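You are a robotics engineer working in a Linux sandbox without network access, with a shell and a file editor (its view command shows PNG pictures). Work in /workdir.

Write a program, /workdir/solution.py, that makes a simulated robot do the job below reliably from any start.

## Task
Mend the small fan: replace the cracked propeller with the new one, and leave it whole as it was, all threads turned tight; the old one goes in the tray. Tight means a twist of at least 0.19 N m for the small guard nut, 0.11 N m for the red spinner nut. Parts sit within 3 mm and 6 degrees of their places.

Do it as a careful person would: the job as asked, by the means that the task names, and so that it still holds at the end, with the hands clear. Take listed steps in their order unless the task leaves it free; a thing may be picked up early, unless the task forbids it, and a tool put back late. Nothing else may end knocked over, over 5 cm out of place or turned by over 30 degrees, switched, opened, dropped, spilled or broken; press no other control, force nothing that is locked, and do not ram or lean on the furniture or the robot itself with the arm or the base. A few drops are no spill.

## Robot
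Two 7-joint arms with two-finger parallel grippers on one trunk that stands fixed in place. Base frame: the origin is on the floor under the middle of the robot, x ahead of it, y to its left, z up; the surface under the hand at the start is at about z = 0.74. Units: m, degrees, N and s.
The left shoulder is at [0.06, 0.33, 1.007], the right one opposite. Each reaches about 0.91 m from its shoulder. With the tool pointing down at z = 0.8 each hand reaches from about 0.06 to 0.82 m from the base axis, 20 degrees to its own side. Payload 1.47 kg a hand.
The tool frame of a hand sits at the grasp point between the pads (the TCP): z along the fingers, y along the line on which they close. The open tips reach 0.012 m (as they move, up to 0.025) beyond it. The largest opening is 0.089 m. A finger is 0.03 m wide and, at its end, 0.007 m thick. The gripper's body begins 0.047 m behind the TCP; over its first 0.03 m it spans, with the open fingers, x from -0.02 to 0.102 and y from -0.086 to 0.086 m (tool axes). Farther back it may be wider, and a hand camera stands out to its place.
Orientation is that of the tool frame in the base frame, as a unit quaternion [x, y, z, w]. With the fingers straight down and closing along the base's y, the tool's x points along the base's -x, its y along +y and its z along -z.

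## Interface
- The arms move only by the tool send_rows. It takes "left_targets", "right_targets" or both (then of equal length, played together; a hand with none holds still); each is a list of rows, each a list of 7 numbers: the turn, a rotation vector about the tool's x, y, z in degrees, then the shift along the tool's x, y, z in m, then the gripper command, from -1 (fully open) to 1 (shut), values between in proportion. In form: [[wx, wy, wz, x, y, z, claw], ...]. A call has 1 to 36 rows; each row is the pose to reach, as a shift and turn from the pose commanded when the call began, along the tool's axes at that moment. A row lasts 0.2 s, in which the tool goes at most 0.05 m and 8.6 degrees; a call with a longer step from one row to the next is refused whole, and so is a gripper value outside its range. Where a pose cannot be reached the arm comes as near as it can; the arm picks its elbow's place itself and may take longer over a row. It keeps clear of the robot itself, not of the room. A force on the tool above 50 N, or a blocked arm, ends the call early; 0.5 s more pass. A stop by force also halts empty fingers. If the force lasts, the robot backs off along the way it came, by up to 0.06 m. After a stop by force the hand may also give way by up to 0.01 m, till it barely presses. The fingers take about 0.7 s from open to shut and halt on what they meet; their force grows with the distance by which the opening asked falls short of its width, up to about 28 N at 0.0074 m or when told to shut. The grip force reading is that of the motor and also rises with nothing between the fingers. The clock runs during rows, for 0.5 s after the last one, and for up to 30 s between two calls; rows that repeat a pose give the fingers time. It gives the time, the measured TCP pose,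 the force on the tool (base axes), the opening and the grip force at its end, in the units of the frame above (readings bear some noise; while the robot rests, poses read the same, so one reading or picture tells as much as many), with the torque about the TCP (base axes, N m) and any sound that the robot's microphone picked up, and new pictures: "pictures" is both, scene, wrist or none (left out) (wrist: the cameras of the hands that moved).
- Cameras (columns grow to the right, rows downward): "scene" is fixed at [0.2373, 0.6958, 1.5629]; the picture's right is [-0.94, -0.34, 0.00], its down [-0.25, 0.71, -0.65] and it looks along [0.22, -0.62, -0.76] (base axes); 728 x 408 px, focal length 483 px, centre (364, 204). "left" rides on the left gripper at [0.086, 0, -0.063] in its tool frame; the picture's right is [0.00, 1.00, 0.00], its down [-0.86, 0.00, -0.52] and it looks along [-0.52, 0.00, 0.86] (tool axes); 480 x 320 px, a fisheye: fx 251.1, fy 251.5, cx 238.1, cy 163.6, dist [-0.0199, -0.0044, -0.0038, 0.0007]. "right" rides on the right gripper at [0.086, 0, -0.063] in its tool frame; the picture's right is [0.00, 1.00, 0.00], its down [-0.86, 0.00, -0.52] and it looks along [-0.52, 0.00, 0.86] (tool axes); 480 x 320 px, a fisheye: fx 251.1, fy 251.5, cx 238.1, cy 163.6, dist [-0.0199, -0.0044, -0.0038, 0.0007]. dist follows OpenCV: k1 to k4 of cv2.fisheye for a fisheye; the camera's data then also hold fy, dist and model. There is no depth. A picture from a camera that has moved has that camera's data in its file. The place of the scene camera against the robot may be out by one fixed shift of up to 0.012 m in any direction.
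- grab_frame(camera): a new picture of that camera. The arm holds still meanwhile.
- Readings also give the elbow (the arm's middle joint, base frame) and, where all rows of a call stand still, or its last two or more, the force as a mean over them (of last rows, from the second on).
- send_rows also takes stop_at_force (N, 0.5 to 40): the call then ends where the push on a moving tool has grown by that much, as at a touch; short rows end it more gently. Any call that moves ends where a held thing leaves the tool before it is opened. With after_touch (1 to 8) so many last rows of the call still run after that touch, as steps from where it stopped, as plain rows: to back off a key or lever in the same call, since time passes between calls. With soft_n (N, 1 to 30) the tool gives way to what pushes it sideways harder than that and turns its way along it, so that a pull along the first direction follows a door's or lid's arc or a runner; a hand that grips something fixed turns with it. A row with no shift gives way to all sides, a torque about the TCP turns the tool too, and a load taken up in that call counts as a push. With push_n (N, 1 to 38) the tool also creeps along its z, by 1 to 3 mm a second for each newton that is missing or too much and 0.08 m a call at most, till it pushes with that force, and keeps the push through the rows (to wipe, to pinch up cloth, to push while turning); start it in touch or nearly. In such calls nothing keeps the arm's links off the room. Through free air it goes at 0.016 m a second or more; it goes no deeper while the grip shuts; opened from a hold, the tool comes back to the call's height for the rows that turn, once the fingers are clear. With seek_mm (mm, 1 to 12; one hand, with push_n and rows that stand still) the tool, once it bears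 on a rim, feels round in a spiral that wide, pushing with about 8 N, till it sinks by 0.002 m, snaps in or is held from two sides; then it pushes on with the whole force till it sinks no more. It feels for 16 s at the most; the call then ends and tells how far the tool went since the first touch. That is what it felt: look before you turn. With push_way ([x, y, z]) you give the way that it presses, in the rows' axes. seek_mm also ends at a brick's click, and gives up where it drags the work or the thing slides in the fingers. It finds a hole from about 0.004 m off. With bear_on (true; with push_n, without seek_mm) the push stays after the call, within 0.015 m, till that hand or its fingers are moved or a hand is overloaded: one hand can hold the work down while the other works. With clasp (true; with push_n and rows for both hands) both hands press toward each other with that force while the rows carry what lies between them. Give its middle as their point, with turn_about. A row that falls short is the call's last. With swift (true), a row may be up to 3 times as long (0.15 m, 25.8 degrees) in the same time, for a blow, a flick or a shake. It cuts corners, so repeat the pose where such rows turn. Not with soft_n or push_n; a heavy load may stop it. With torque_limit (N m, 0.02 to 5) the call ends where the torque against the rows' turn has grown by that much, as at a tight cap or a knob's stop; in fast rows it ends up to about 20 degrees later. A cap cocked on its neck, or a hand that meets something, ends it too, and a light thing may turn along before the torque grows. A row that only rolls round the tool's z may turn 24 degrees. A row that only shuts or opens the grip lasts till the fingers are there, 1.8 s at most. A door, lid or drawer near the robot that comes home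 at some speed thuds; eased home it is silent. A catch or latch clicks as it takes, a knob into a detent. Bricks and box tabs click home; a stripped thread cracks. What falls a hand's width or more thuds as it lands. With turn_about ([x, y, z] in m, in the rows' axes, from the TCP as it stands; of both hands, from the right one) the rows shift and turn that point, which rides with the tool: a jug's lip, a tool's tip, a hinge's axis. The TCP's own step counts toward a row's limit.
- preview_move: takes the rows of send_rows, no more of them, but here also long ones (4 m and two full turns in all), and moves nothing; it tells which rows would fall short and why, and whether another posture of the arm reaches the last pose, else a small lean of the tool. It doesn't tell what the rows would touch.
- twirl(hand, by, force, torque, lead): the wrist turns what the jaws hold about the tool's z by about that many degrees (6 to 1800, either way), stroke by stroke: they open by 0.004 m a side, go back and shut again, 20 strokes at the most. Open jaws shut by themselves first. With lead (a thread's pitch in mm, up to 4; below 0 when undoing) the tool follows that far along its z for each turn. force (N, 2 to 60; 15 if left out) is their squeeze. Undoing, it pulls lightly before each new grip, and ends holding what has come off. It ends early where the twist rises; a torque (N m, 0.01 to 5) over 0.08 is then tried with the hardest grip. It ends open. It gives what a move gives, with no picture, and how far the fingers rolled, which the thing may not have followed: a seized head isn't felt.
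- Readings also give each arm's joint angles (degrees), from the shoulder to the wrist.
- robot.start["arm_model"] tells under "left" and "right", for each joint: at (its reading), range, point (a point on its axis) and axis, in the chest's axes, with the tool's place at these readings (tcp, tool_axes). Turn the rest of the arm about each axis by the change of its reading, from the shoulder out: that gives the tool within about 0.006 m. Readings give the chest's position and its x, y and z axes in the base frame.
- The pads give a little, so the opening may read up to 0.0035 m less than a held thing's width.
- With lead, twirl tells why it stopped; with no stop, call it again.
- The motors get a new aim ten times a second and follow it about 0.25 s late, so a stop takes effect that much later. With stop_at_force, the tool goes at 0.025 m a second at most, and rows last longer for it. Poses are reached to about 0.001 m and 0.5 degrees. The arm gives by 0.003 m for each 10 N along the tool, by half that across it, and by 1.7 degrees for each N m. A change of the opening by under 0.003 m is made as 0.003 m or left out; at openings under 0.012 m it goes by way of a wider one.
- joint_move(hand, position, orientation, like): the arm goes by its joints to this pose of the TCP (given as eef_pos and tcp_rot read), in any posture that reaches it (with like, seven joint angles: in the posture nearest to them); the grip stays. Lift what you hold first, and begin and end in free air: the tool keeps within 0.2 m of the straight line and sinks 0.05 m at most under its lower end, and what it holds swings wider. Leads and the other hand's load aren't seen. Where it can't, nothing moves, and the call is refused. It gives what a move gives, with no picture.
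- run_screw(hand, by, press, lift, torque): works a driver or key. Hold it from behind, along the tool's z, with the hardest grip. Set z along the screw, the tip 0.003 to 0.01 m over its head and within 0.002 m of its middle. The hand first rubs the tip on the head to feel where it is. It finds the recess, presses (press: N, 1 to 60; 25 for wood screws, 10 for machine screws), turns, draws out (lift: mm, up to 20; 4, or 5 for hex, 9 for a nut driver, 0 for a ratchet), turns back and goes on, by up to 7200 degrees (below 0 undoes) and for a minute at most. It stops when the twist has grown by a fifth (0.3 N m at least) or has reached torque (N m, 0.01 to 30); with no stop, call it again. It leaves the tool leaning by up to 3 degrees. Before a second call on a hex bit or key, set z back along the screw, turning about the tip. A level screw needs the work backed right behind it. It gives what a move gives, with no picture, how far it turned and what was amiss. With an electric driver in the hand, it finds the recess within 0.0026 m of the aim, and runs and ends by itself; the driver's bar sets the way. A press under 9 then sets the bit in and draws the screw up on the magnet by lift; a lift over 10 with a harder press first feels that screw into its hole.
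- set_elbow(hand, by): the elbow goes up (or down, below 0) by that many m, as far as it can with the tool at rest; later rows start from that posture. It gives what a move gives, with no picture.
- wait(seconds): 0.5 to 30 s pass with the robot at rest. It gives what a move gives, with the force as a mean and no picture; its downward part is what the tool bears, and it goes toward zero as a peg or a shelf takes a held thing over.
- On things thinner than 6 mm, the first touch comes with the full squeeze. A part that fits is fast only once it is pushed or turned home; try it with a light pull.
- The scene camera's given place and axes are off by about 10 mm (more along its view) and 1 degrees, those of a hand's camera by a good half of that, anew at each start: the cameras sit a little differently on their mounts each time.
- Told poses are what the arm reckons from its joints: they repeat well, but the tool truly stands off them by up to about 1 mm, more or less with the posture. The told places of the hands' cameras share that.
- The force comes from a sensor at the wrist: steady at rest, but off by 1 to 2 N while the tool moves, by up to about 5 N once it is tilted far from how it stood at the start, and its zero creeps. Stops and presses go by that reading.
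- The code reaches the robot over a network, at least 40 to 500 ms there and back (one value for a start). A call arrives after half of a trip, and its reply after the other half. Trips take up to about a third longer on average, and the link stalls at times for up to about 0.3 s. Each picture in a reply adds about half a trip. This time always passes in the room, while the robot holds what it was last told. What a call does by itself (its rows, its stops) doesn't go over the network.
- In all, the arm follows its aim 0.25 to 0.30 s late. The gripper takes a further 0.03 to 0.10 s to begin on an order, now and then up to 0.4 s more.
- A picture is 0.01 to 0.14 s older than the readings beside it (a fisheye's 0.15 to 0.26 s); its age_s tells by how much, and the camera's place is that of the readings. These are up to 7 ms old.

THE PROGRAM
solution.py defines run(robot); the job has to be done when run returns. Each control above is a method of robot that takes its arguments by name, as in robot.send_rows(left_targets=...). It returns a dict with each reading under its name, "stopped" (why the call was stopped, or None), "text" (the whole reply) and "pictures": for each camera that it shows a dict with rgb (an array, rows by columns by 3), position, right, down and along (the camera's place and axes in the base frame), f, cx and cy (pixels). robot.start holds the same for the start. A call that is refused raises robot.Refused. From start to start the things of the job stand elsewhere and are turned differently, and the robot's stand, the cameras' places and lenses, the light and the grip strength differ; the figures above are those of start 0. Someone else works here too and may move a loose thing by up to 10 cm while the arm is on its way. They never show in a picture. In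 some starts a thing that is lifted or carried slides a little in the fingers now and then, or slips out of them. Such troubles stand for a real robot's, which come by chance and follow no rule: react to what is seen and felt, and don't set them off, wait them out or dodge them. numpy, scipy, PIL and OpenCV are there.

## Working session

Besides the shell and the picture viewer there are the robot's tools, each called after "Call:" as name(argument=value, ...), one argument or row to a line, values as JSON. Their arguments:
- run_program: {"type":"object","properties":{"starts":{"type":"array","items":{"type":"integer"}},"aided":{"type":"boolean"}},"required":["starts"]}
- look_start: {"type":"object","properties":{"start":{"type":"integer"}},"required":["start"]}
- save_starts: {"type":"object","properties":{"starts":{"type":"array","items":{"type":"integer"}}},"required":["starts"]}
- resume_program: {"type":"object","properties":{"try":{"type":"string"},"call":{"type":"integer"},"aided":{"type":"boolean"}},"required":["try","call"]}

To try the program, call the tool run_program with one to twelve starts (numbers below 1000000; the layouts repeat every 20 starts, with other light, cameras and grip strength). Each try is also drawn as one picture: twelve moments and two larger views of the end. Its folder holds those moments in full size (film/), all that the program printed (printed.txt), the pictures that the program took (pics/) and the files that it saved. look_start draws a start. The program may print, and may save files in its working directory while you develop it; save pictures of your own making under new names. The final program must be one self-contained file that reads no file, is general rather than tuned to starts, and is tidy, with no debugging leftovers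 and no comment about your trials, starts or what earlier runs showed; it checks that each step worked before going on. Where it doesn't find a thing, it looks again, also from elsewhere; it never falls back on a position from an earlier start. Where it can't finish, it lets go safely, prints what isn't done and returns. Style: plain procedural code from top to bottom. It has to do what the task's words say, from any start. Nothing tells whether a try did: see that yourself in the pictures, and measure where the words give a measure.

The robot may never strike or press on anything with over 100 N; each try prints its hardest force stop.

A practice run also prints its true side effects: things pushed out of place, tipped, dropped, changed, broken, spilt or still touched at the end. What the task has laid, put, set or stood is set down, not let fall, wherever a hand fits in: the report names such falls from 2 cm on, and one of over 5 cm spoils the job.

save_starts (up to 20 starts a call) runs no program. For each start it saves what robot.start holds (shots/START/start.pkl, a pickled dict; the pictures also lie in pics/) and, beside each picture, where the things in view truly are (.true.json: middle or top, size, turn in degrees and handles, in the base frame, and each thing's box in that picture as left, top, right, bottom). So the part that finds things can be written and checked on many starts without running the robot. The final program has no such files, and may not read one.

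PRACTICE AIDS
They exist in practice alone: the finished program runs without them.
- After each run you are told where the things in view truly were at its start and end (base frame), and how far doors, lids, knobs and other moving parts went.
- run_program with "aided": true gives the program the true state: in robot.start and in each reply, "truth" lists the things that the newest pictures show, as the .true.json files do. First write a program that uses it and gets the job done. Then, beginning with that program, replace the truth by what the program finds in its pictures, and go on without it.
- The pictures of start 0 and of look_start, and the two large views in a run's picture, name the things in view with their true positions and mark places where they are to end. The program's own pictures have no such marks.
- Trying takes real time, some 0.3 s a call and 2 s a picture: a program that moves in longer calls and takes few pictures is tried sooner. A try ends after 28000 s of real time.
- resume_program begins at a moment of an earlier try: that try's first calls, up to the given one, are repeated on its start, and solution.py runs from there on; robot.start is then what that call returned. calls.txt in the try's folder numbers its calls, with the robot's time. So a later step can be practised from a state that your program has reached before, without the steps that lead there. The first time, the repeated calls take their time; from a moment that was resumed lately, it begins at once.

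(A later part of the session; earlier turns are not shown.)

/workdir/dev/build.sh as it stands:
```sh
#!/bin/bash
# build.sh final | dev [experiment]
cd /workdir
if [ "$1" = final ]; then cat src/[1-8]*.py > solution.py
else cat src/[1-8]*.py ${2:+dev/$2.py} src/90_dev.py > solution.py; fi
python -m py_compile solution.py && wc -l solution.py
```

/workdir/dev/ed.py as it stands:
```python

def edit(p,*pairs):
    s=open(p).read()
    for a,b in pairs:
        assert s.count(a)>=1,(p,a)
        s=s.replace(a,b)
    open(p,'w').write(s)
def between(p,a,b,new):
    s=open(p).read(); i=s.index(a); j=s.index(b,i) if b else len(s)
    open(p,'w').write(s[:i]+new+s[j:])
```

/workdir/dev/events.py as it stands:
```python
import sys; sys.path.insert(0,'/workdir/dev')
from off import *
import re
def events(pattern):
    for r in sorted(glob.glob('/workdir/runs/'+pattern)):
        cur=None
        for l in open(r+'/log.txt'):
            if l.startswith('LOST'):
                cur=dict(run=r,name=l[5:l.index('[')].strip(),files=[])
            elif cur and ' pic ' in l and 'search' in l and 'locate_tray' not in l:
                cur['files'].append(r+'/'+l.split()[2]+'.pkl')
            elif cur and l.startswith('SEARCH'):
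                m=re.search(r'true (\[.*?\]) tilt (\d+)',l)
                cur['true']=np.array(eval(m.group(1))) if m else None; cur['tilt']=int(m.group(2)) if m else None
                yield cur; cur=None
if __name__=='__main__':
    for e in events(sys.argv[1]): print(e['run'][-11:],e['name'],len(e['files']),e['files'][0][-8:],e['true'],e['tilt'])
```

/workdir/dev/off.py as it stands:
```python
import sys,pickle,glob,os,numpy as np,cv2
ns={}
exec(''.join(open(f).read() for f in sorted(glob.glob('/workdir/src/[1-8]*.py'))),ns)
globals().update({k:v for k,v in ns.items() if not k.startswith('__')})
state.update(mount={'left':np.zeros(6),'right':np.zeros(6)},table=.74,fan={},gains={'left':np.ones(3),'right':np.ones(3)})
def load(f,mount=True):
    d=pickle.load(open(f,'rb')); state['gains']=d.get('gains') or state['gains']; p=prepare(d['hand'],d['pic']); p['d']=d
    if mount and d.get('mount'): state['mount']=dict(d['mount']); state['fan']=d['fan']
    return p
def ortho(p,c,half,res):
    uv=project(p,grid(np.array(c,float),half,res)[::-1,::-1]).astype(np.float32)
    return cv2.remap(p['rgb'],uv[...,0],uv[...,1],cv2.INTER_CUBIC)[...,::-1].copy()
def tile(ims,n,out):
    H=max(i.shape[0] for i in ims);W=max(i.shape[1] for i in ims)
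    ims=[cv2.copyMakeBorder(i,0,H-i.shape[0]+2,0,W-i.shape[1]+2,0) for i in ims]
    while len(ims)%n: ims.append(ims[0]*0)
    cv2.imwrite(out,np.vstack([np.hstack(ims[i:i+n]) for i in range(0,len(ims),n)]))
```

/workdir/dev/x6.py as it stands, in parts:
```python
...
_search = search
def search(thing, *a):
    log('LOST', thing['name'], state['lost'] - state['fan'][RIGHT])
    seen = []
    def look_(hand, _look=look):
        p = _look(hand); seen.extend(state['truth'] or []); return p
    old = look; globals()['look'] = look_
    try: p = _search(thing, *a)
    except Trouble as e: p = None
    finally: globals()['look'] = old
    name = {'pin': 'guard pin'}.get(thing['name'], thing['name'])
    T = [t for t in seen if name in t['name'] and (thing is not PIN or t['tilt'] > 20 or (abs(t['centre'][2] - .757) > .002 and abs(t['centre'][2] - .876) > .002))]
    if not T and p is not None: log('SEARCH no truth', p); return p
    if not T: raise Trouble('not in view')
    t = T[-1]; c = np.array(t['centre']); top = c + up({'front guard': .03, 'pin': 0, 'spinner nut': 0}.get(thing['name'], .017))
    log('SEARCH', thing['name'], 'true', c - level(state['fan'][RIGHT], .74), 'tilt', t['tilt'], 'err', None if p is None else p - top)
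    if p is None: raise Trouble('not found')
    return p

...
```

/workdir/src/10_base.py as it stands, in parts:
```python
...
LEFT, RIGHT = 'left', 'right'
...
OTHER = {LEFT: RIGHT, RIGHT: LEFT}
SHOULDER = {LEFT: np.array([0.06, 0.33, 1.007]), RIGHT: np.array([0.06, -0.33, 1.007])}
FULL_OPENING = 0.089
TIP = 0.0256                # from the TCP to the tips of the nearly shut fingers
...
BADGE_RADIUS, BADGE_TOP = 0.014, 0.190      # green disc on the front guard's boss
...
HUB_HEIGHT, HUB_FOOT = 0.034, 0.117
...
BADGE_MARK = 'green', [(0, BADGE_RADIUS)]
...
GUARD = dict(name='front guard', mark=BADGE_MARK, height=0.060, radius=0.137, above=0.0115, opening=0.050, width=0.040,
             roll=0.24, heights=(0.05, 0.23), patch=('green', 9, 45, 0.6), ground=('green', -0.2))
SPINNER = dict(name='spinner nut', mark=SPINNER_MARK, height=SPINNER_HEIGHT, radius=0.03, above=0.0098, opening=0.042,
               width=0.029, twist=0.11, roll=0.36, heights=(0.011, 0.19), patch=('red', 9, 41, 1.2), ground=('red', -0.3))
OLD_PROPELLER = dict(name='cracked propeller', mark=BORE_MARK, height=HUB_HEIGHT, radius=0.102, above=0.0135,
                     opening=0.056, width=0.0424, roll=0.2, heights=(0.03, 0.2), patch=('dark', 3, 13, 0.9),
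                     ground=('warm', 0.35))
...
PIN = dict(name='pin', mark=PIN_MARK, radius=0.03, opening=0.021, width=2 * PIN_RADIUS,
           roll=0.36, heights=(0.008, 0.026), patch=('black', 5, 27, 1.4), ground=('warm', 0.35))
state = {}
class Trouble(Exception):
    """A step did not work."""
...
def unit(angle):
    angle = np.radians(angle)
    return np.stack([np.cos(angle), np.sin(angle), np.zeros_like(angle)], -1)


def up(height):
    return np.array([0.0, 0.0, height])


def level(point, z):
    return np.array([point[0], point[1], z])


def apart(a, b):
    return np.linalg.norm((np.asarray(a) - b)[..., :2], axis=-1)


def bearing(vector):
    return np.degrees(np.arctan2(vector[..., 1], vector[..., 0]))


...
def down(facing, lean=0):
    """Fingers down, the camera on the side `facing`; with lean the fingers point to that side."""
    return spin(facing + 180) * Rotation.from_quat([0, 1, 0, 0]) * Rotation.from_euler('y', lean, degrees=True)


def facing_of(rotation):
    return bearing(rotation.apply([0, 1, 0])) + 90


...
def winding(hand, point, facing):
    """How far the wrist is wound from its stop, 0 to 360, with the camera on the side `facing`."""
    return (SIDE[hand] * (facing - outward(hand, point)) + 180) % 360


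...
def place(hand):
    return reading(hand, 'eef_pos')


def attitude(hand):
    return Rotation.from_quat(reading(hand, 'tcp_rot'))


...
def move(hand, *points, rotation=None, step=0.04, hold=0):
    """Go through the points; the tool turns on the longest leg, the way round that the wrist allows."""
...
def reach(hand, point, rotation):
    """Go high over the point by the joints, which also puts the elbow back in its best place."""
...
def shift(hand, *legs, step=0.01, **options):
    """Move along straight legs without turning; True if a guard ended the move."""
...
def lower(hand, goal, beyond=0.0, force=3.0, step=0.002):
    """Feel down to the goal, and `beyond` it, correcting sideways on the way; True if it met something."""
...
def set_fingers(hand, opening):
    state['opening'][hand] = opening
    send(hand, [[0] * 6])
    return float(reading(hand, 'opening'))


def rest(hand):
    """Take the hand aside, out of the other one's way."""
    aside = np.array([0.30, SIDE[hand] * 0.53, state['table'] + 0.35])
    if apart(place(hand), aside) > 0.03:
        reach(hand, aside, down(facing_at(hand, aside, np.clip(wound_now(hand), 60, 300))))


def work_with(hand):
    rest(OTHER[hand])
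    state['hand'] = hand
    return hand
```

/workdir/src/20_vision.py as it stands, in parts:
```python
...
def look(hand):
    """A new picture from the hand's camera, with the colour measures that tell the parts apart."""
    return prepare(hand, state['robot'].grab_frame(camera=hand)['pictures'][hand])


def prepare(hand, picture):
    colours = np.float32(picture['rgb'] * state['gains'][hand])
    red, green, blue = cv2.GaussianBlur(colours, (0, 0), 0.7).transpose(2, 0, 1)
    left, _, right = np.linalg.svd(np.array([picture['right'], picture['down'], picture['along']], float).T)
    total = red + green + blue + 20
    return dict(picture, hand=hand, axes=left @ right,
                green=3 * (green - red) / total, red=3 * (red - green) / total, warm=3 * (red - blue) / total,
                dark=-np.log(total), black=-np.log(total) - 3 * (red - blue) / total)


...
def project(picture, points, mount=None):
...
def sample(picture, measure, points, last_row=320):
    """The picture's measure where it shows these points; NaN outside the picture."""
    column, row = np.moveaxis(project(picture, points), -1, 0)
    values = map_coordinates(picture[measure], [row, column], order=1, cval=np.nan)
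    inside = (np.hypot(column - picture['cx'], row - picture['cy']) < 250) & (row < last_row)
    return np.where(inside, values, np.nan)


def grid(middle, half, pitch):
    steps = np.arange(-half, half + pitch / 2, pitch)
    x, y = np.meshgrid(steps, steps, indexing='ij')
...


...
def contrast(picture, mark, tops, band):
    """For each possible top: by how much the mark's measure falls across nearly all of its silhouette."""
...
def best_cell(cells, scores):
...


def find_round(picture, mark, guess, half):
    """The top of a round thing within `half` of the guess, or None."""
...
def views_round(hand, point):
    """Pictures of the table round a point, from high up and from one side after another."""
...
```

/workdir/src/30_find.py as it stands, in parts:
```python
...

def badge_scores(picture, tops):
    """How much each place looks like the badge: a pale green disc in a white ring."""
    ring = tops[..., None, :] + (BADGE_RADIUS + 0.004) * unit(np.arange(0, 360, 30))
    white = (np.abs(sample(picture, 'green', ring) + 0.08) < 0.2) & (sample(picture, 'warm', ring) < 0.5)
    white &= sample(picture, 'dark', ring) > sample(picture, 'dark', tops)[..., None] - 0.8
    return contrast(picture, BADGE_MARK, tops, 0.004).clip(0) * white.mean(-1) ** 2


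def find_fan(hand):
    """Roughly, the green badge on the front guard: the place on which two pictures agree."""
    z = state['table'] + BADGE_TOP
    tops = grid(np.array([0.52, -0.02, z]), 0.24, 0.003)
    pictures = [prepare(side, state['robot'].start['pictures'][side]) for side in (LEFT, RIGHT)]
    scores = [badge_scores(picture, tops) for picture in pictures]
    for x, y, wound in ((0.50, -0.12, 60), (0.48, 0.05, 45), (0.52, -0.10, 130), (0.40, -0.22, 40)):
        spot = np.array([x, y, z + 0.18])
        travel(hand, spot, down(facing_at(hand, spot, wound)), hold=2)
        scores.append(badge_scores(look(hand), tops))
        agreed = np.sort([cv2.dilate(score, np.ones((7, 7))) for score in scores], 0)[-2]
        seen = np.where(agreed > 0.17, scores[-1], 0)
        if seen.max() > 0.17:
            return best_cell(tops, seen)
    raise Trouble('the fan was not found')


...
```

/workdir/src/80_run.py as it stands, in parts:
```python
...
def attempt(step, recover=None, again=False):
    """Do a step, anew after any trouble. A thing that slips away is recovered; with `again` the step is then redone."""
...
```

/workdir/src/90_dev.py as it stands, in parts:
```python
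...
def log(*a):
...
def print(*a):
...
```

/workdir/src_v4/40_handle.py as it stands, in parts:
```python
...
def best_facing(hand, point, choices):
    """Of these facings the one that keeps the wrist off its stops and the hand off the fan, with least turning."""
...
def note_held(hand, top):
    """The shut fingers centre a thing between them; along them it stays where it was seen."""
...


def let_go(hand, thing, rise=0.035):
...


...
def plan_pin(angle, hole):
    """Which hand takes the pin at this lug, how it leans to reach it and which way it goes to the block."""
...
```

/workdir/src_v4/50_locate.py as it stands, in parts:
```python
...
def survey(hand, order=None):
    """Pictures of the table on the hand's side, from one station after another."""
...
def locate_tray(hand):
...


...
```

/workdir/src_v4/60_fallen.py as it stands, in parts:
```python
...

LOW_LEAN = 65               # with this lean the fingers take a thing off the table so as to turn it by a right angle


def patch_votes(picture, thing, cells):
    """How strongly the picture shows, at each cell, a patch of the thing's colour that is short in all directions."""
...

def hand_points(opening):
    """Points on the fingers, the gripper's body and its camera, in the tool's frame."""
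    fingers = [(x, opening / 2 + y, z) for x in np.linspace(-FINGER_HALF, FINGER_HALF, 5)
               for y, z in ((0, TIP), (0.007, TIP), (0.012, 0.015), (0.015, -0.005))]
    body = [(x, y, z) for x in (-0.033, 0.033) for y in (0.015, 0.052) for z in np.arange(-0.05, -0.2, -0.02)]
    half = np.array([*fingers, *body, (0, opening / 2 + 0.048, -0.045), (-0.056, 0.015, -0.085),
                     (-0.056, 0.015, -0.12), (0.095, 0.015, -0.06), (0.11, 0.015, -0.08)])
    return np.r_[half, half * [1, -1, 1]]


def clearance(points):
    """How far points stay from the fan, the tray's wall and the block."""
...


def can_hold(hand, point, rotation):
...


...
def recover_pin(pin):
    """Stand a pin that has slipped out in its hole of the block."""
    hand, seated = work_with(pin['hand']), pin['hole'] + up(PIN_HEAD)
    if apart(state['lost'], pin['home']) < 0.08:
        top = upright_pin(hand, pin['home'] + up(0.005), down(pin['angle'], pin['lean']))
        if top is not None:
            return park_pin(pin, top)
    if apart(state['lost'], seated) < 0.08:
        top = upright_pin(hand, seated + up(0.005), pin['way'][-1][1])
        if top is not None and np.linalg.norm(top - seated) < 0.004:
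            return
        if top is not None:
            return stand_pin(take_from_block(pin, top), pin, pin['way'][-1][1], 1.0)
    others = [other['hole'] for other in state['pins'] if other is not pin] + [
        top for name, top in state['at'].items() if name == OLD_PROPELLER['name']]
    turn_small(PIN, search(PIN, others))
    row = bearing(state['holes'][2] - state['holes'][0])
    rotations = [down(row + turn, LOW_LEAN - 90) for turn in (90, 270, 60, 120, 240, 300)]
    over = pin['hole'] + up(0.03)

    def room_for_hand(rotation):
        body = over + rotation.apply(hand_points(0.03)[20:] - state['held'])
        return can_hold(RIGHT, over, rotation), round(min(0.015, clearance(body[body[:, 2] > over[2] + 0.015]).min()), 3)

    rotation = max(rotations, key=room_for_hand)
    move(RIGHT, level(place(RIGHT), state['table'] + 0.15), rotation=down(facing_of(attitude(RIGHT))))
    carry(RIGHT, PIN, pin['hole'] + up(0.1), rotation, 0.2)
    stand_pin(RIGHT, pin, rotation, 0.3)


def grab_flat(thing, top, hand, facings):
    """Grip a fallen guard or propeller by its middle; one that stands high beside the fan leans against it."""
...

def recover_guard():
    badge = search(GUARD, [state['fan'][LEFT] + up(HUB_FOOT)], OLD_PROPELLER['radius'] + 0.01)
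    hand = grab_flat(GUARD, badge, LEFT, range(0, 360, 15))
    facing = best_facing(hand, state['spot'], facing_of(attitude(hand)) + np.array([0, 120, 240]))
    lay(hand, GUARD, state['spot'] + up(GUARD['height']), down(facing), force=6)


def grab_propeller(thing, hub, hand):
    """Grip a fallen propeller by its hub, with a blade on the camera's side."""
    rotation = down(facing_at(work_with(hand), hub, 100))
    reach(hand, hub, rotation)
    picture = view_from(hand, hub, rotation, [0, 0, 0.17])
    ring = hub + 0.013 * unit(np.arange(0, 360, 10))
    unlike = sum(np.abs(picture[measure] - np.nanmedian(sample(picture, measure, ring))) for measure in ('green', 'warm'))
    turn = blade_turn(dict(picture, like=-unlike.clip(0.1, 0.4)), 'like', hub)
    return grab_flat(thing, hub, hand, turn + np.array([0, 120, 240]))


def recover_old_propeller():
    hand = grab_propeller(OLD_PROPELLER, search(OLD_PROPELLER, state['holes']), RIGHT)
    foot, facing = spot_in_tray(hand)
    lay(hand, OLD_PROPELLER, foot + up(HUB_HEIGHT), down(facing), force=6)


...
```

```bash
cd /workdir; python - <<'E'
import sys; sys.path.insert(0,'dev')
from ed import *
between('src/30_find.py','def badge_scores','def find_fan','''def badge_scores(picture, tops):
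    """How much each place looks like the badge: a plain, pale green disc in a white ring."""
    circle = unit(np.arange(0, 360, 30))
    disc, ring = (tops[..., None, :] + radius * circle for radius in (0.008, BADGE_RADIUS + 0.004))
    white = (np.abs(sample(picture, 'green', ring) + 0.08) < 0.2) & (sample(picture, 'warm', ring) < 0.5)
    plain = np.ptp(sample(picture, 'pale', disc), axis=-1) < 0.15
    return contrast(picture, ('pale', BADGE_MARK[1]), tops, 0.004).clip(0) * white.mean(-1) ** 2 * plain


''')
edit('src/20_vision.py',
("""    return dict(picture, hand=hand, axes=left @ right,
                green=3 * (green - red) / total, red=3 * (red - green) / total, warm=3 * (red - blue) / total,
                dark=-np.log(total), black=-np.log(total) - 3 * (red - blue) / total)
""","""    green, warm, dark = 3 * (green - red) / total, 3 * (red - blue) / total, -np.log(total)
    return dict(picture, hand=hand, axes=left @ right, green=green, red=-green, warm=warm, dark=dark,
                black=dark - warm, pale=np.where(green < 0.43, green, -0.3))
"""))
edit('src/10_base.py',("patch=('green', 9, 45, 0.6), ground=('green', -0.2))","patch=('pale', 9, 45, 0.6), ground=('pale', -0.2))"))
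E
cat > dev/t4.py <<'E'
import sys; sys.path.insert(0,'/workdir/dev')
from off import *
res=[];res2=[]
for r in sorted(glob.glob('runs/02[68]_*')):
    ds=[pickle.load(open(f,'rb')) for f in sorted(glob.glob(r+'/p*.pkl'))]
    fan=ds[-1]['fan'][RIGHT]; n=0
    for d in ds:
        state['mount']=d['mount'] if 'find_fan' not in d['where'] else {RIGHT:np.zeros(6)}
        if 'find_fan' in d['where']: tops=grid(np.array([.52,-.02,.93]),.24,.003); c=fan; o=res
        elif 'locate_guard/views_round' in d['where'] and n<3:
            T=[t for t in d['truth'] or [] if 'front guard' in t['name'] and t['tilt']<3]
            if not T: continue
            c=level(np.array(T[0]['centre']),.8); tops=grid(c,.2,.003); o=res2; n+=1
        else: continue
        s=badge_scores(prepare(d['hand'],d['pic']),tops); near=apart(tops,c)<.03
        o.append([s[near].max(),s[~near].max()])
for v in (res,res2):
    v=np.array(v); print(len(v),'true',np.percentile(v[:,0],[0,10,20,50]).round(2),'false',np.percentile(v[:,1],[50,90,100]).round(2))
E
python dev/t4.py
cat > dev/t5.py <<'E'
import sys; sys.path.insert(0,'/workdir/dev')
from events import *
np.set_printoptions(precision=3,suppress=True)
seen=set()
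for e in events('02[1-9]*'):
    if 'guard' not in e['name']: continue
    key=(e['run'],tuple(np.round(e['true'],1)),e['tilt']>90)
    if key in seen: continue
    seen.add(key)
    P=[load(f) for f in e['files']]; d=P[0]['d']; fan=d['fan'][RIGHT]; around=level(d['lost'],.74)
    cells=np.stack([grid(around+up(h),.24,.003) for h in np.arange(.05,.23,.005)])
    poss=(apart(cells,fan)>.112)|(cells[...,2]>fan[2]+.157)
    out=[]
    for th in (dict(GUARD,patch=('green',9,45,.6),ground=('green',-.2)),GUARD):
        ranked=np.sort([patch_votes(p,th,cells) for p in P],0); a=poss*(ranked[-3]+.2*ranked[-5:].sum(0))
        near=apart(cells,e['true']+level(fan,0))<.035
        out+=[(a*near).max(),(a*~near).max()]
    print(e['run'][-11:],e['tilt'],len(P),np.array(out))
E
python dev/t5.py
```

```text
29 true [0.   0.08 0.22 0.28] false [0.08 0.1  0.11]
31 true [0.16 0.22 0.23 0.26] false [0.04 0.09 0.16]
025_start46 6 6 [0.961 0.621 0.961 0.413]
025_start46 0 6 [1.085 0.41  1.085 0.373]
025_start50 0 6 [1.134 0.157 1.134 0.155]
025_start50 0 6 [1.081 0.243 1.081 0.243]
027_start67 177 13 [0.053 0.706 0.081 0.468]
027_start67 180 13 [0.144 0.597 0.144 0.488]
027_start72 176 13 [0.262 0.665 0.262 0.502]
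027_start73 0 6 [1.058 0.703 1.058 0.459]
027_start73 180 6 [0.301 1.168 0.271 0.645]
027_start73 180 13 [0.351 0.765 0.262 0.647]
027_start74 0 9 [0.807 0.476 0.809 0.464]
027_start74 0 6 [0.802 0.164 0.802 0.383]
```

```bash
cd /workdir; cat > dev/t6.py <<'E'
import sys; sys.path.insert(0,'/workdir/dev')
from events import *
ims=[]
for e in list(events('027_start72'))[:1]+list(events('027_start67'))[:1]:
    for f in e['files'][:6:2]:
        p=load(f); c=e['true']+level(p['d']['fan'][LEFT],.74)
        u,v=np.int32(project(p,c)); im=cv2.copyMakeBorder(p['rgb'],120,120,120,120,0)[v:v+240,u:u+240,::-1]
        ims.append(cv2.resize(im,None,fx=2,fy=2,interpolation=cv2.INTER_CUBIC))
tile(ims,3,'v.png')
E
python dev/t6.py
```

```text
(no output)
```

View /workdir/v.png

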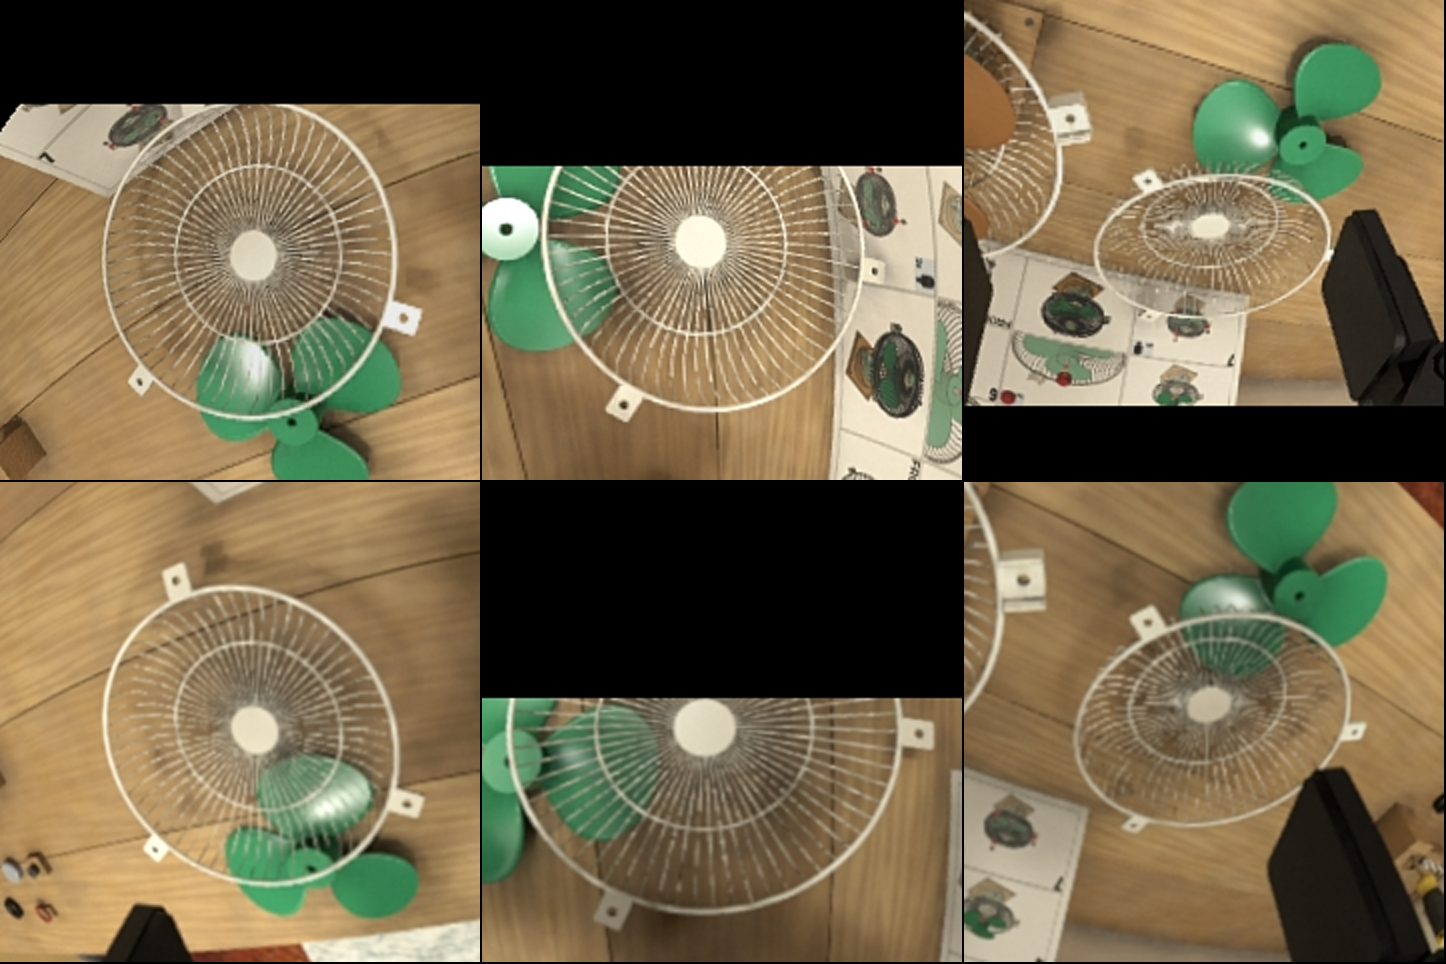

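```bash
cd /workdir; for s in 72 67 73; do grep -nE "INJECTED|^LOST" runs/027_start$s/log.txt | cut -c1-110 | head -6; done; grep -n "wait" runs/027_start72/calls.txt runs/027_start67/calls.txt runs/027_start73/calls.txt | head; python - <<'E'
import pickle
d=pickle.load(open('/workdir/shots/0/start.pkl','rb'))
for j in d['arm_model']['left']['joints'] if 'joints' in d['arm_model']['left'] else d['arm_model']['left'].items(): print(j)
E
ls dev
```

```text
136:#136 t221.4 L take_guard_off/set_down/carry/travel/move  p [0.5221, 0.1509, 1.0068] fac -60.0 tilt 0.2 F [
138:LOST front guard [-0.032, 0.1704, 0.2682]
192:LOST front guard [-0.032, 0.1704, 0.2682]
234:LOST front guard [-0.032, 0.1704, 0.2682]
288:LOST front guard [-0.032, 0.1704, 0.2682]
342:LOST front guard [-0.032, 0.1704, 0.2682]
147:#147 t242.6 L take_guard_off/set_down/carry/travel/move  p [0.618, 0.2023, 1.0062] fac -60.4 tilt 0.2 F [-
149:LOST front guard [0.0137, 0.1728, 0.2676]
202:LOST front guard [0.0137, 0.1728, 0.2676]
255:LOST front guard [0.0137, 0.1728, 0.2676]
309:LOST front guard [0.0137, 0.1728, 0.2676]
363:LOST front guard [0.0137, 0.1728, 0.2676]
143:#143 t224.0 L take_guard_off/set_down/carry/travel/move  p [0.5935, 0.2561, 1.0072] fac -60.3 tilt 0.2 F [
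145:LOST front guard [0.0877, 0.2755, 0.2689]
292:#284 t448.4 L take_guard_off/set_down/carry/travel/move  p [0.6012, 0.288, 1.0069] fac -59.9 tilt 0.4 F [-
294:LOST front guard [0.0954, 0.3074, 0.2686]
440:#424 t670.9 L take_guard_off/set_down/carry/travel/move  p [0.5494, 0.1207, 1.0071] fac -59.7 tilt 0.3 F [
442:LOST front guard [0.0436, 0.1401, 0.2688]
runs/027_start72/calls.txt:137:137 223.9 s wait
runs/027_start67/calls.txt:148:148 245.3 s wait
runs/027_start73/calls.txt:144:144 226.6 s wait
runs/027_start73/calls.txt:286:286 451.0 s wait
runs/027_start73/calls.txt:427:427 673.5 s wait
('at', [49.17, -14.07, -11.97, 92.43, -2.95, 101.35, -143.0])
('range', [[-175.0, 175.0], [-116.0, 118.0], [-175.0, 175.0], [-3.0, 181.0], [-175.0, 175.0], [-95.0, 178.0], [-175.0, 175.0]])
('point', [[0.06, 0.33, 0.0], [0.06, 0.33, 0.0], [0.0134, 0.3839, 0.2842], [0.0542, 0.3533, 0.2967], [0.3128, 0.1637, 0.4399], [0.3128, 0.1637, 0.4399], [0.3735, 0.118, 0.3429]])
('axis', [[0.0, 0.0, -1.0], [0.7566, 0.6538, 0.0], [0.1589, -0.1839, -0.97], [0.6087, 0.7918, -0.0504], [-0.7834, 0.5897, -0.1965], [0.6014, 0.799, 0.0001], [0.0002, -0.0003, 1.0]])
('slides', [False, False, False, False, False, False, False])
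('tcp', [0.3735, 0.118, 0.1931])
('tool_axes', [[-1.0, -0.0006, 0.0002], [-0.0006, 1.0, 0.0003], [-0.0002, 0.0003, -1.0]])
build.sh
cam.py
e1.py
e2.py
e3.py
e4.py
e5.py
e6.py
e7.py
e8.py
e9.py
ed.py
ev1.py
ev2.py
ev3.py
ev4.py
ev5.py
events.py
inhand.py
lay.py
lg.sh
lg2.sh
lib.py
m1.py
m2.py
mk.sh
off.py
s25.py
sheet.py
t1.py
t2.py
t3.py
t4.py
t5.py
t6.py
tr.py
x1.py
x2.py
x3.py
x4.py
x5.py
x6.py
x7.py
```

```bash
cd /workdir; python - <<'E'
import sys; sys.path.insert(0,'dev')
from ed import *
edit('src/20_vision.py',("black=dark - warm, pale=","black=dark - warm, white=-dark - warm, pale="))
E
cat > dev/t5.py <<'E'
import sys; sys.path.insert(0,'/workdir/dev')
from events import *
np.set_printoptions(precision=3,suppress=True)
seen=set()
for e in events('02[1-9]*'):
    if 'guard' not in e['name']: continue
    key=(e['run'],tuple(np.round(e['true'],1)),e['tilt']>90,len(e['files']))
    if key in seen: continue
    seen.add(key)
    P=[load(f) for f in e['files']]; d=P[0]['d']; fan=d['fan'][RIGHT]; around=level(d['lost'],.74)
    cells=np.stack([grid(around+up(h),.3,.003) for h in np.arange(.008,.05,.005)])
    poss=(apart(cells,fan)>.112)
    out=[]
    for n in (6,13):
        th=dict(GUARD,patch=('white',15,51,.5),ground=('warm',-9))
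        ranked=np.sort([patch_votes(p,th,cells) for p in P[:n]],0); a=poss*(ranked[-3]+.2*ranked[-5:].sum(0))
        near=apart(cells,e['true']+level(fan,0))<.035
        out+=[(a*near).max(),(a*~near).max()]
    print(e['run'][-11:],e['tilt'],len(P),np.array(out),best_cell(cells,a)-e['true']-level(fan,.71))
E
python dev/t5.py
```

```text
025_start46 6 6 [0.777 0.682 0.777 0.682] [-0.011 -0.014  0.037]
025_start46 0 6 [1.197 0.579 1.197 0.579] [-0.008  0.005  0.048]
025_start50 0 6 [1.216 1.277 1.216 1.277] [ 0.125 -0.133  0.028]
025_start50 0 6 [1.466 0.661 1.466 0.661] [-0.01  -0.002  0.048]
027_start67 177 13 [1.819 1.195 1.989 1.195] [-0.012  0.001  0.018]
027_start67 180 13 [2.346 0.849 2.346 0.896] [-0.011  0.007  0.018]
027_start72 176 13 [2.033 1.334 2.248 1.488] [-0.012  0.003  0.018]
027_start72 177 9 [2.178 1.424 2.305 1.61 ] [-0.012  0.001  0.018]
027_start73 0 6 [1.261 0.768 1.261 0.768] [-0.008 -0.004  0.048]
027_start73 180 6 [2.366 1.288 2.366 1.288] [-0.007  0.006  0.018]
027_start73 180 13 [2.254 1.151 2.313 1.167] [-0.007  0.007  0.013]
027_start74 0 9 [0.581 0.234 0.611 0.451] [-0.008 -0.002  0.048]
027_start74 0 6 [0.    0.569 0.    0.569] [ 0.023  0.209 -0.129]
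```

```bash
cd /workdir; python - <<'E'
import sys; sys.path.insert(0,'dev')
from ed import *
between('src/60_fallen.py','def search(','def hand_points','''def search(*looks, others=(), radius=0.017):
    """Where a thing is that the hand has just lost: the place on which pictures from several sides agree.

    It may have several `looks`. The `others` are the tops of things that look alike; nothing under them or within
    the radius counts.
    """
    loser = state['hand']
    state['tray'] = locate_tray(work_with(RIGHT))
    around = level(state['lost'], state['table'])
    hand = work_with(min(SHOULDER, key=lambda hand: apart(around, SHOULDER[hand])))
    layers = [np.stack([grid(around + up(height), thing['roll'], 0.003) for height in np.arange(*thing['heights'], 0.005)])
              for thing in looks]
    cells = np.concatenate(layers)
    possible = cells[..., 1] < state['fan'][hand][1] + 0.62
    for other in others:
        possible &= (apart(cells, other) > radius) | (cells[..., 2] > other[2] + 0.04)
    votes = []
    for side, needed in ((None, 0.75), (loser, 0.7), (OTHER[loser], 0.4)):
        for picture in survey(work_with(side)) if side else views_round(hand, around):
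            votes.append(np.concatenate([patch_votes(picture, thing, layer) for thing, layer in zip(looks, layers)]))
        ranked = np.sort(votes, 0)
        agreed = possible * (ranked[-3] + 0.2 * ranked[-5:].sum(0))
        print('done: search', looks[0]['name'], agreed.max(), best_cell(cells, agreed))
        if agreed.max() > needed:
            return best_cell(cells, agreed)
    raise Trouble(f"the fallen {looks[0]['name']} was not found")


''')
edit('src/60_fallen.py',("search(PIN, others)","search(PIN, others=others)"),("search(OLD_PROPELLER, state['holes'])","search(OLD_PROPELLER, others=state['holes'])"))
edit('src/10_base.py',("""SPINNER = dict(""","""OVERTURNED_GUARD = dict(GUARD, heights=(0.013, 0.04), patch=('white', 15, 51, 1.0), ground=('warm', -1))
SPINNER = dict("""))
for f in ('dev/x6.py','dev/x7.py'):
    edit(f,("def search(thing, *a):","def search(thing, *a, **k):"),("_search(thing, *a)","_search(thing, *a, **k)"))
E
cat > dev/x8.py <<'E'


def restore(robot, f):
    import pickle
    d = pickle.load(open('/workdir/runs/' + f, 'rb'))
    state.clear()
    state.update(robot=robot, now=robot.start, hand=LEFT, table=d['table'], fan=d['fan'], at={}, failed=[], holes=d['holes'], lugs=d['lugs'], tray=d['tray'],
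                 opening={LEFT: .05, RIGHT: .05}, mount=d['mount'], gains=d.get('gains') or {LEFT: np.ones(3), RIGHT: np.ones(3)}, lost=d['lost'])
    state['pins'] = [plan_pin(angle, hole) for angle, hole in zip(state['lugs'], state['holes'])]
    state['spot'] = state['fan'][LEFT] + [-.07, .5, 0]
def snap(name):
    r = state['robot'].r.grab_frame(camera='scene')
    cv2.imwrite(name + '.png', r['pictures']['scene']['rgb'][..., ::-1])
    log('TRUTH', name, [(t['centre'], t['tilt']) for t in r.get('truth') or [] if 'front guard' in t['name']])
E
cat dev/x8.py > dev/x9.py; cat >> dev/x9.py <<'E'
def experiment(robot):
    restore(robot, '027_start72/p033.pkl')
    boss = state['fan'][LEFT] + [0.1119 - .011, 0.2815 + .002, .018]
    hand = work_with(LEFT)
    for angle in (180, 150, 210):
        rotation = down(angle + 90)
        rim = level(boss + 0.117 * unit(angle), state['table'] + GUARD['height'])
        set_fingers(hand, 0.055)
        reach(hand, rim, rotation)
        move(hand, rim + up(0.06), rotation=rotation)
        lower(hand, rim + up(TIP - 0.018), step=0.003)
        w = set_fingers(hand, 0); snap('a')
        if w < 0.016: break
        let_go(hand, dict(opening=.055), .08)
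    shift(hand, up(0.08), step=0.008); snap('b')
    move(hand, level(place(hand), state['table'] + 0.3), step=.03)
    meet = np.array([0.40, 0.06, state['table'] + 0.46])
    move(hand, meet, rotation=down(-90), step=.03); snap('c')
    move(hand, meet, rotation=down(-90, 90), hold=2); snap('d')
    boss = place(hand) + attitude(hand).apply([0, .117, .0676])
    set_fingers(RIGHT, FULL_OPENING)
    reach(RIGHT, boss + [0, -.25, 0], down(90))
    move(RIGHT, boss + [0, -.15, 0], rotation=down(90, 90), hold=2); snap('e'); look(RIGHT)
    log('boss', boss)
    shift(RIGHT, [0, .09, 0], step=.006, stop_at_force=3); look(RIGHT)
E
dev/build.sh dev x9
```

```text
1699 solution.py
```

Call:
resume_program(
  try="027_start72",
  call=137,
  aided=true,
)

```text
start 72: the program ran to its end; ended at 261 s after 22 calls; force stops 0; side effects: guard front is still touched; picture: runs/029_start72/film.png
truly, at the start (base frame, m): new propeller middle [0.543, 0.301, 0.757], turned -147.0 degrees; small front guard middle [0.565, -0.02, 0.9], turned -90.0 degrees; small rear guard middle [0.565, -0.02, 0.855], turned -90.0 degrees; small guard nut middle [0.555, -0.02, 0.842], turned -90.0 degrees; red spinner nut middle [0.555, -0.02, 0.9], turned -90.0 degrees; black guard pin middle [0.682, -0.02, 0.876], turned -90.0 degrees; black guard pin middle [0.491, 0.09, 0.876], turned -90.0 degrees; black guard pin middle [0.492, -0.13, 0.876], turned -90.0 degrees; cracked propeller middle [0.555, -0.03, 0.874], turned -90.0 degrees; guard scrap top [0.601, -0.266, 0.744], turned -62.0 degrees
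truly, at the end (base frame, m): new propeller middle [0.512, 0.298, 0.757], turned 166.0 degrees; small front guard middle [0.512, 0.002, 1.194], turned -22.0 degrees; small rear guard middle [0.565, -0.02, 0.855], turned -90.0 degrees; red spinner nut middle [0.555, -0.02, 0.9], turned -90.0 degrees; black guard pin middle [0.394, -0.203, 0.757], turned -180.0 degrees; black guard pin middle [0.395, -0.235, 0.757], turned -121.0 degrees; black guard pin middle [0.395, -0.266, 0.757], turned -61.0 degrees; cracked propeller middle [0.555, -0.03, 0.874], turned -92.0 degrees; guard scrap top [0.601, -0.266, 0.744], turned -62.0 degrees
```

```bash
cd /workdir; cut -c1-190 runs/029_start72/log.txt; python - <<'E'
import sys; sys.path.insert(0,'dev')
from off import *
r='runs/029_start72/'
ims=[cv2.resize(cv2.imread(r+n+'.png'),(570,320)) for n in 'abde']+[load(r+'p00%d.pkl'%i)['rgb'][...,::-1].copy() for i in(1,2)]
tile(ims,2,'v.png')
E
```

```text
#1 t225.4 L set_fingers  p [0.5222, 0.1508, 1.0069] fac -60.0 tilt 0.2 F [0.2, 0.0, 0.0] Tz 0.0 w 0.0552 J 23 3 -2 -39 
#2 t226.2 L reach/move  p [0.5231, 0.1514, 1.0486] fac -60.0 tilt 0.2 F [0.3, 0.9, -0.2] Tz 0.01 w 0.0552 J 23 3 -2 -39 
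#3 t227.9 L reach joint_move p [0.5389, 0.2646, 1.0485] fac -90.0 tilt 0.3 F [0.0, 0.3, 0.2] Tz 0.01 w 0.0552 J 15 0 -7 -82 
#4 t229.5 L move  p [0.5403, 0.264, 0.8587] fac -90.0 tilt 0.4 F [0.1, -0.2, -0.2] Tz 0.0 w 0.0552 J 14 10 -6 -83 
#5 t233.6 L lower/shift  p [0.5386, 0.2643, 0.8111] fac -90.0 tilt 0.4 F [0.2, 0.2, -0.1] Tz 0.0 w 0.0552 J 13 15 -6 -83 
#6 t234.8 L lower/shift  p [0.5392, 0.2649, 0.8062] fac -90.0 tilt 0.4 F [0.0, 0.1, -0.4] Tz 0.0 w 0.0552 J 13 16 -6 -83 
#7 t236.0 L set_fingers  p [0.5406, 0.2637, 0.8099] fac -90.3 tilt 1.4 F [-0.6, -0.6, 3.9] Tz -0.12 w 0.0084 J 13 15 -6 -83 
TRUTH a [([0.659, 0.264, 0.771], 176)]
#8 t238.8 L shift  p [0.5406, 0.2646, 0.8868] fac -90.0 tilt 0.3 F [0.5, 0.1, -1.0] Tz 0.01 w 0.0064 J 13 8 -6 -82 
TRUTH b [([0.653, 0.27, 0.829], 166)]
#9 t240.8 L move  p [0.5398, 0.2648, 1.038] fac -90.0 tilt 0.2 F [0.5, 0.1, -1.4] Tz 0.01 w 0.0064 J 13 0 -5 -82 
#10 t243.4 L move  p [0.4003, 0.0606, 1.1982] fac -89.8 tilt 0.2 F [0.4, 0.1, -0.9] Tz -0.01 w 0.0064 J 26 -3 11 -52 
TRUTH c [([0.513, 0.066, 1.14], 166)]
#11 t247.2 L move  p [0.3996, 0.0596, 1.199] fac -90.2 tilt 90.0 F [-3.3, 1.4, -2.5] Tz 0.48 w 0.0064 J 35 -27 -24 -113 
TRUTH d [([0.512, 0.001, 1.194], 89)]
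#12 t248.6 R set_fingers  p [0.3, -0.5298, 1.0882] fac -139.9 tilt 0.2 F [-0.3, -0.4, 0.5] Tz 0.01 w 0.0884 J -42 -32 1 99 
#13 t252.8 R reach joint_move p [0.2827, -0.2576, 1.1995] fac 89.8 tilt 0.1 F [-0.5, -0.5, 0.5] Tz 0.0 w 0.0884 J 19 -39 0 -71 
#14 t256.2 R move  p [0.2818, -0.1578, 1.1985] fac 89.8 tilt 90.0 F [-0.5, -0.7, 0.4] Tz -0.08 w 0.0884 J 27 -62 -30 -97 
TRUTH e [([0.512, 0.002, 1.194], 89)]
#15 pic p001 right look
boss [0.2823, -0.0075, 1.199]
#16 t260.7 R shift  p [0.2813, -0.067, 1.1982] fac 90.2 tilt 90.0 F [-0.5, -0.6, 0.5] Tz -0.07 w 0.0884 J 35 -56 -16 -103 
#17 pic p002 right look
```

View /workdir/v.png

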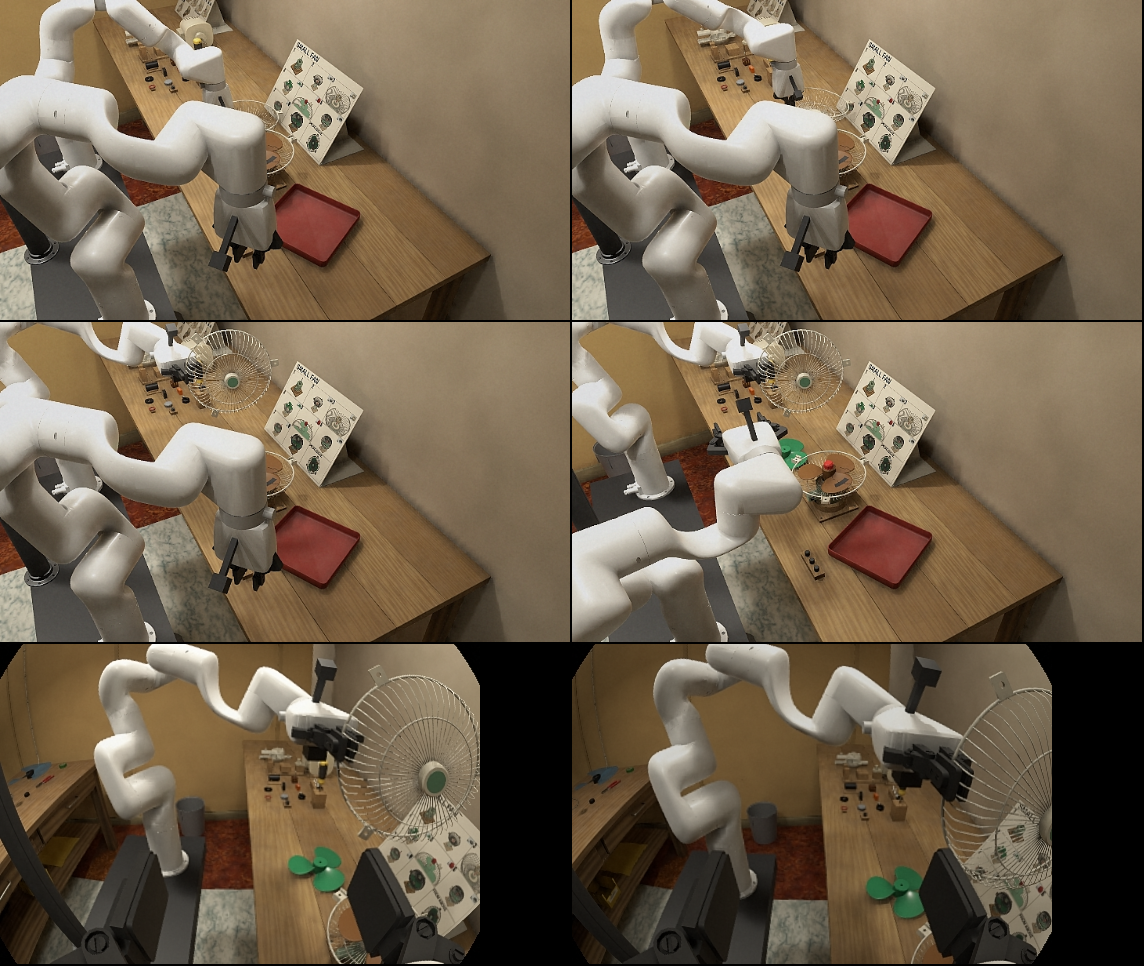

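```bash
cd /workdir; python - <<'E'
import sys; sys.path.insert(0,'dev')
from ed import *
between('src/60_fallen.py','def recover_guard','def grab_propeller','''def take_by_rim(hand, boss):
    """Grip the overturned guard's rim on the near side, between two tabs, and lift it."""
    off = boss - state['fan'][hand]
    set_fingers(work_with(hand), 0.055)
    for angle in (180, 155, 205, 130):
        rotation = down(angle + 90)
        goal = level(boss + 0.117 * unit(angle), state['table'] + GUARD['height'] + TIP - 0.018)
        if not can_hold(hand, goal, rotation) or clearance(goal + rotation.apply(hand_points(0.055))).min() < 0:
            continue
        reach(hand, goal, rotation)
        move(hand, goal + up(0.05), rotation=rotation)
        if not lower(hand, goal, step=0.003) and 0.004 < set_fingers(hand, 0) < 0.013:
            note_held(hand, goal)
            out = max(0, 0.15 + GUARD['radius'] - apart(off, 0)) * unit(bearing(off))
            return shift(hand, up(0.04), out + [-0.03, 0, 0.02], step=0.008)
        let_go(hand, dict(GUARD, opening=0.055), 0.08)
    raise Trouble('the fingers did not get the rim of the overturned front guard')


def turn_guard_over(boss):
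    """Pass the overturned guard from the left hand, by its rim, to the right one, by its boss, and lay it on the fan."""
    take_by_rim(LEFT, boss)
    meet = np.array([0.40, 0.06, state['table'] + 0.46])
    move(LEFT, level(place(LEFT), meet[2] - 0.1), meet, rotation=down(RIM_DROOP - 90), step=0.03)
    move(LEFT, meet, rotation=down(RIM_DROOP - 90, 90), hold=2)
    badge, rotation = meet + [0.118, -0.066, 0], down(90, 90)
    set_fingers(RIGHT, 0.07)
    reach(RIGHT, badge - [0, 0.25, 0], down(90))
    move(RIGHT, badge - rotation.apply([0.05, 0, 0.1]), rotation=rotation, hold=2)
    picture, upright = look(RIGHT), down(90) * rotation.inv()
    picture.update(position=upright.apply(picture['position']), axes=upright.as_matrix() @ picture['axes'])
    badge = find_round(picture, BADGE_MARK, upright.apply(badge), 0.04)
    if badge is not None:
        move(RIGHT, upright.inv().apply(badge) - rotation.apply([0, 0, 0.05]), hold=1)
        shift(RIGHT, rotation.apply([0, 0, 0.06]), step=0.002, stop_at_force=2)
    if badge is None or abs(set_fingers(RIGHT, 0) - GUARD['width']) > 0.003:
        set_fingers(RIGHT, 0.07)
        shift(RIGHT, [0, -0.1, 0])
        rest(RIGHT)
        raise Trouble('the right hand did not get the front guard')
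    set_fingers(LEFT, 0.04)
    shift(LEFT, attitude(LEFT).apply([0, 0, -0.12]))
    state.update(held=up(GUARD['above']), taken=(state['fan'][RIGHT] + up(BADGE_TOP + GUARD['above']), down(90)))
    move(work_with(RIGHT), place(RIGHT), rotation=down(90))
    lay(RIGHT, GUARD, state['fan'][RIGHT] + up(BADGE_TOP), down(90))


def recover_guard():
    """Lay the front guard on its spot, turned as little as the wrist allows."""
    hub = state['fan'][LEFT] + up(HUB_FOOT)
    badge = search(GUARD, OVERTURNED_GUARD, others=[hub], radius=OLD_PROPELLER['radius'] + 0.01)
    if badge[2] < state['table'] + OVERTURNED_GUARD['heights'][1]:
        turn_guard_over(badge)
        return recover_guard()
    hand = grab_flat(GUARD, badge, LEFT, range(0, 360, 15))
    facing = facing_of(attitude(hand))
    if abs(winding(hand, state['spot'], facing) - 180) > 160:
        facing = best_facing(hand, state['spot'], facing + np.array([120, 240]))
    lay(hand, GUARD, state['spot'] + up(GUARD['height']), down(facing), force=6)


''')
edit('src/60_fallen.py',("""turn it by a right angle
""","""turn it by a right angle
RIM_DROOP = 14              # the guard tilts by this much in a grip on its rim
"""))
E
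cat dev/x8.py > dev/x9.py; cat >> dev/x9.py <<'E'
_lay=lay
def lay(hand,*a,**k):
    snap('lay_'+hand); _lay(hand,*a,**k); snap('laid_'+hand)
def experiment(robot):
    x = round(robot.start['left_eef_pos'][0], 2)
    restore(robot, {.52: '027_start72/p033.pkl', .62: '027_start67/p033.pkl', .55: '027_start73/p064.pkl'}[x])
    attempt(recover_guard)
    attempt(fit_guard, recover_guard, again=True)
E
dev/build.sh dev x9
```

```text
1737 solution.py
```

Call:
resume_program(
  try="027_start72",
  call=137,
  aided=true,
)

```text
start 72: the program ran to its end; ended at 442 s after 112 calls; force stops 0; side effects: none; picture: runs/030_start72/film.png
truly, at the start (base frame, m): new propeller middle [0.543, 0.301, 0.757], turned -147.0 degrees; small front guard middle [0.565, -0.02, 0.9], turned -90.0 degrees; small rear guard middle [0.565, -0.02, 0.855], turned -90.0 degrees; small guard nut middle [0.555, -0.02, 0.842], turned -90.0 degrees; red spinner nut middle [0.555, -0.02, 0.9], turned -90.0 degrees; black guard pin middle [0.682, -0.02, 0.876], turned -90.0 degrees; black guard pin middle [0.491, 0.09, 0.876], turned -90.0 degrees; black guard pin middle [0.492, -0.13, 0.876], turned -90.0 degrees; cracked propeller middle [0.555, -0.03, 0.874], turned -90.0 degrees; guard scrap top [0.601, -0.266, 0.744], turned -62.0 degrees
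truly, at the end (base frame, m): new propeller middle [0.512, 0.292, 0.757], turned 163.0 degrees; small front guard middle [0.565, -0.019, 0.9], turned -90.0 degrees; small rear guard middle [0.565, -0.02, 0.855], turned -90.0 degrees; black guard pin middle [0.394, -0.203, 0.757], turned -180.0 degrees; black guard pin middle [0.395, -0.235, 0.757], turned -121.0 degrees; black guard pin middle [0.395, -0.266, 0.757], turned -61.0 degrees; cracked propeller middle [0.555, -0.03, 0.874], turned -92.0 degrees; guard scrap top [0.601, -0.266, 0.744], turned -62.0 degrees; tray middle [0.601, -0.266, 0.755], turned -62.0 degrees; leaflet middle [0.868, 0.16, 0.873], turned -90.0 degrees
```

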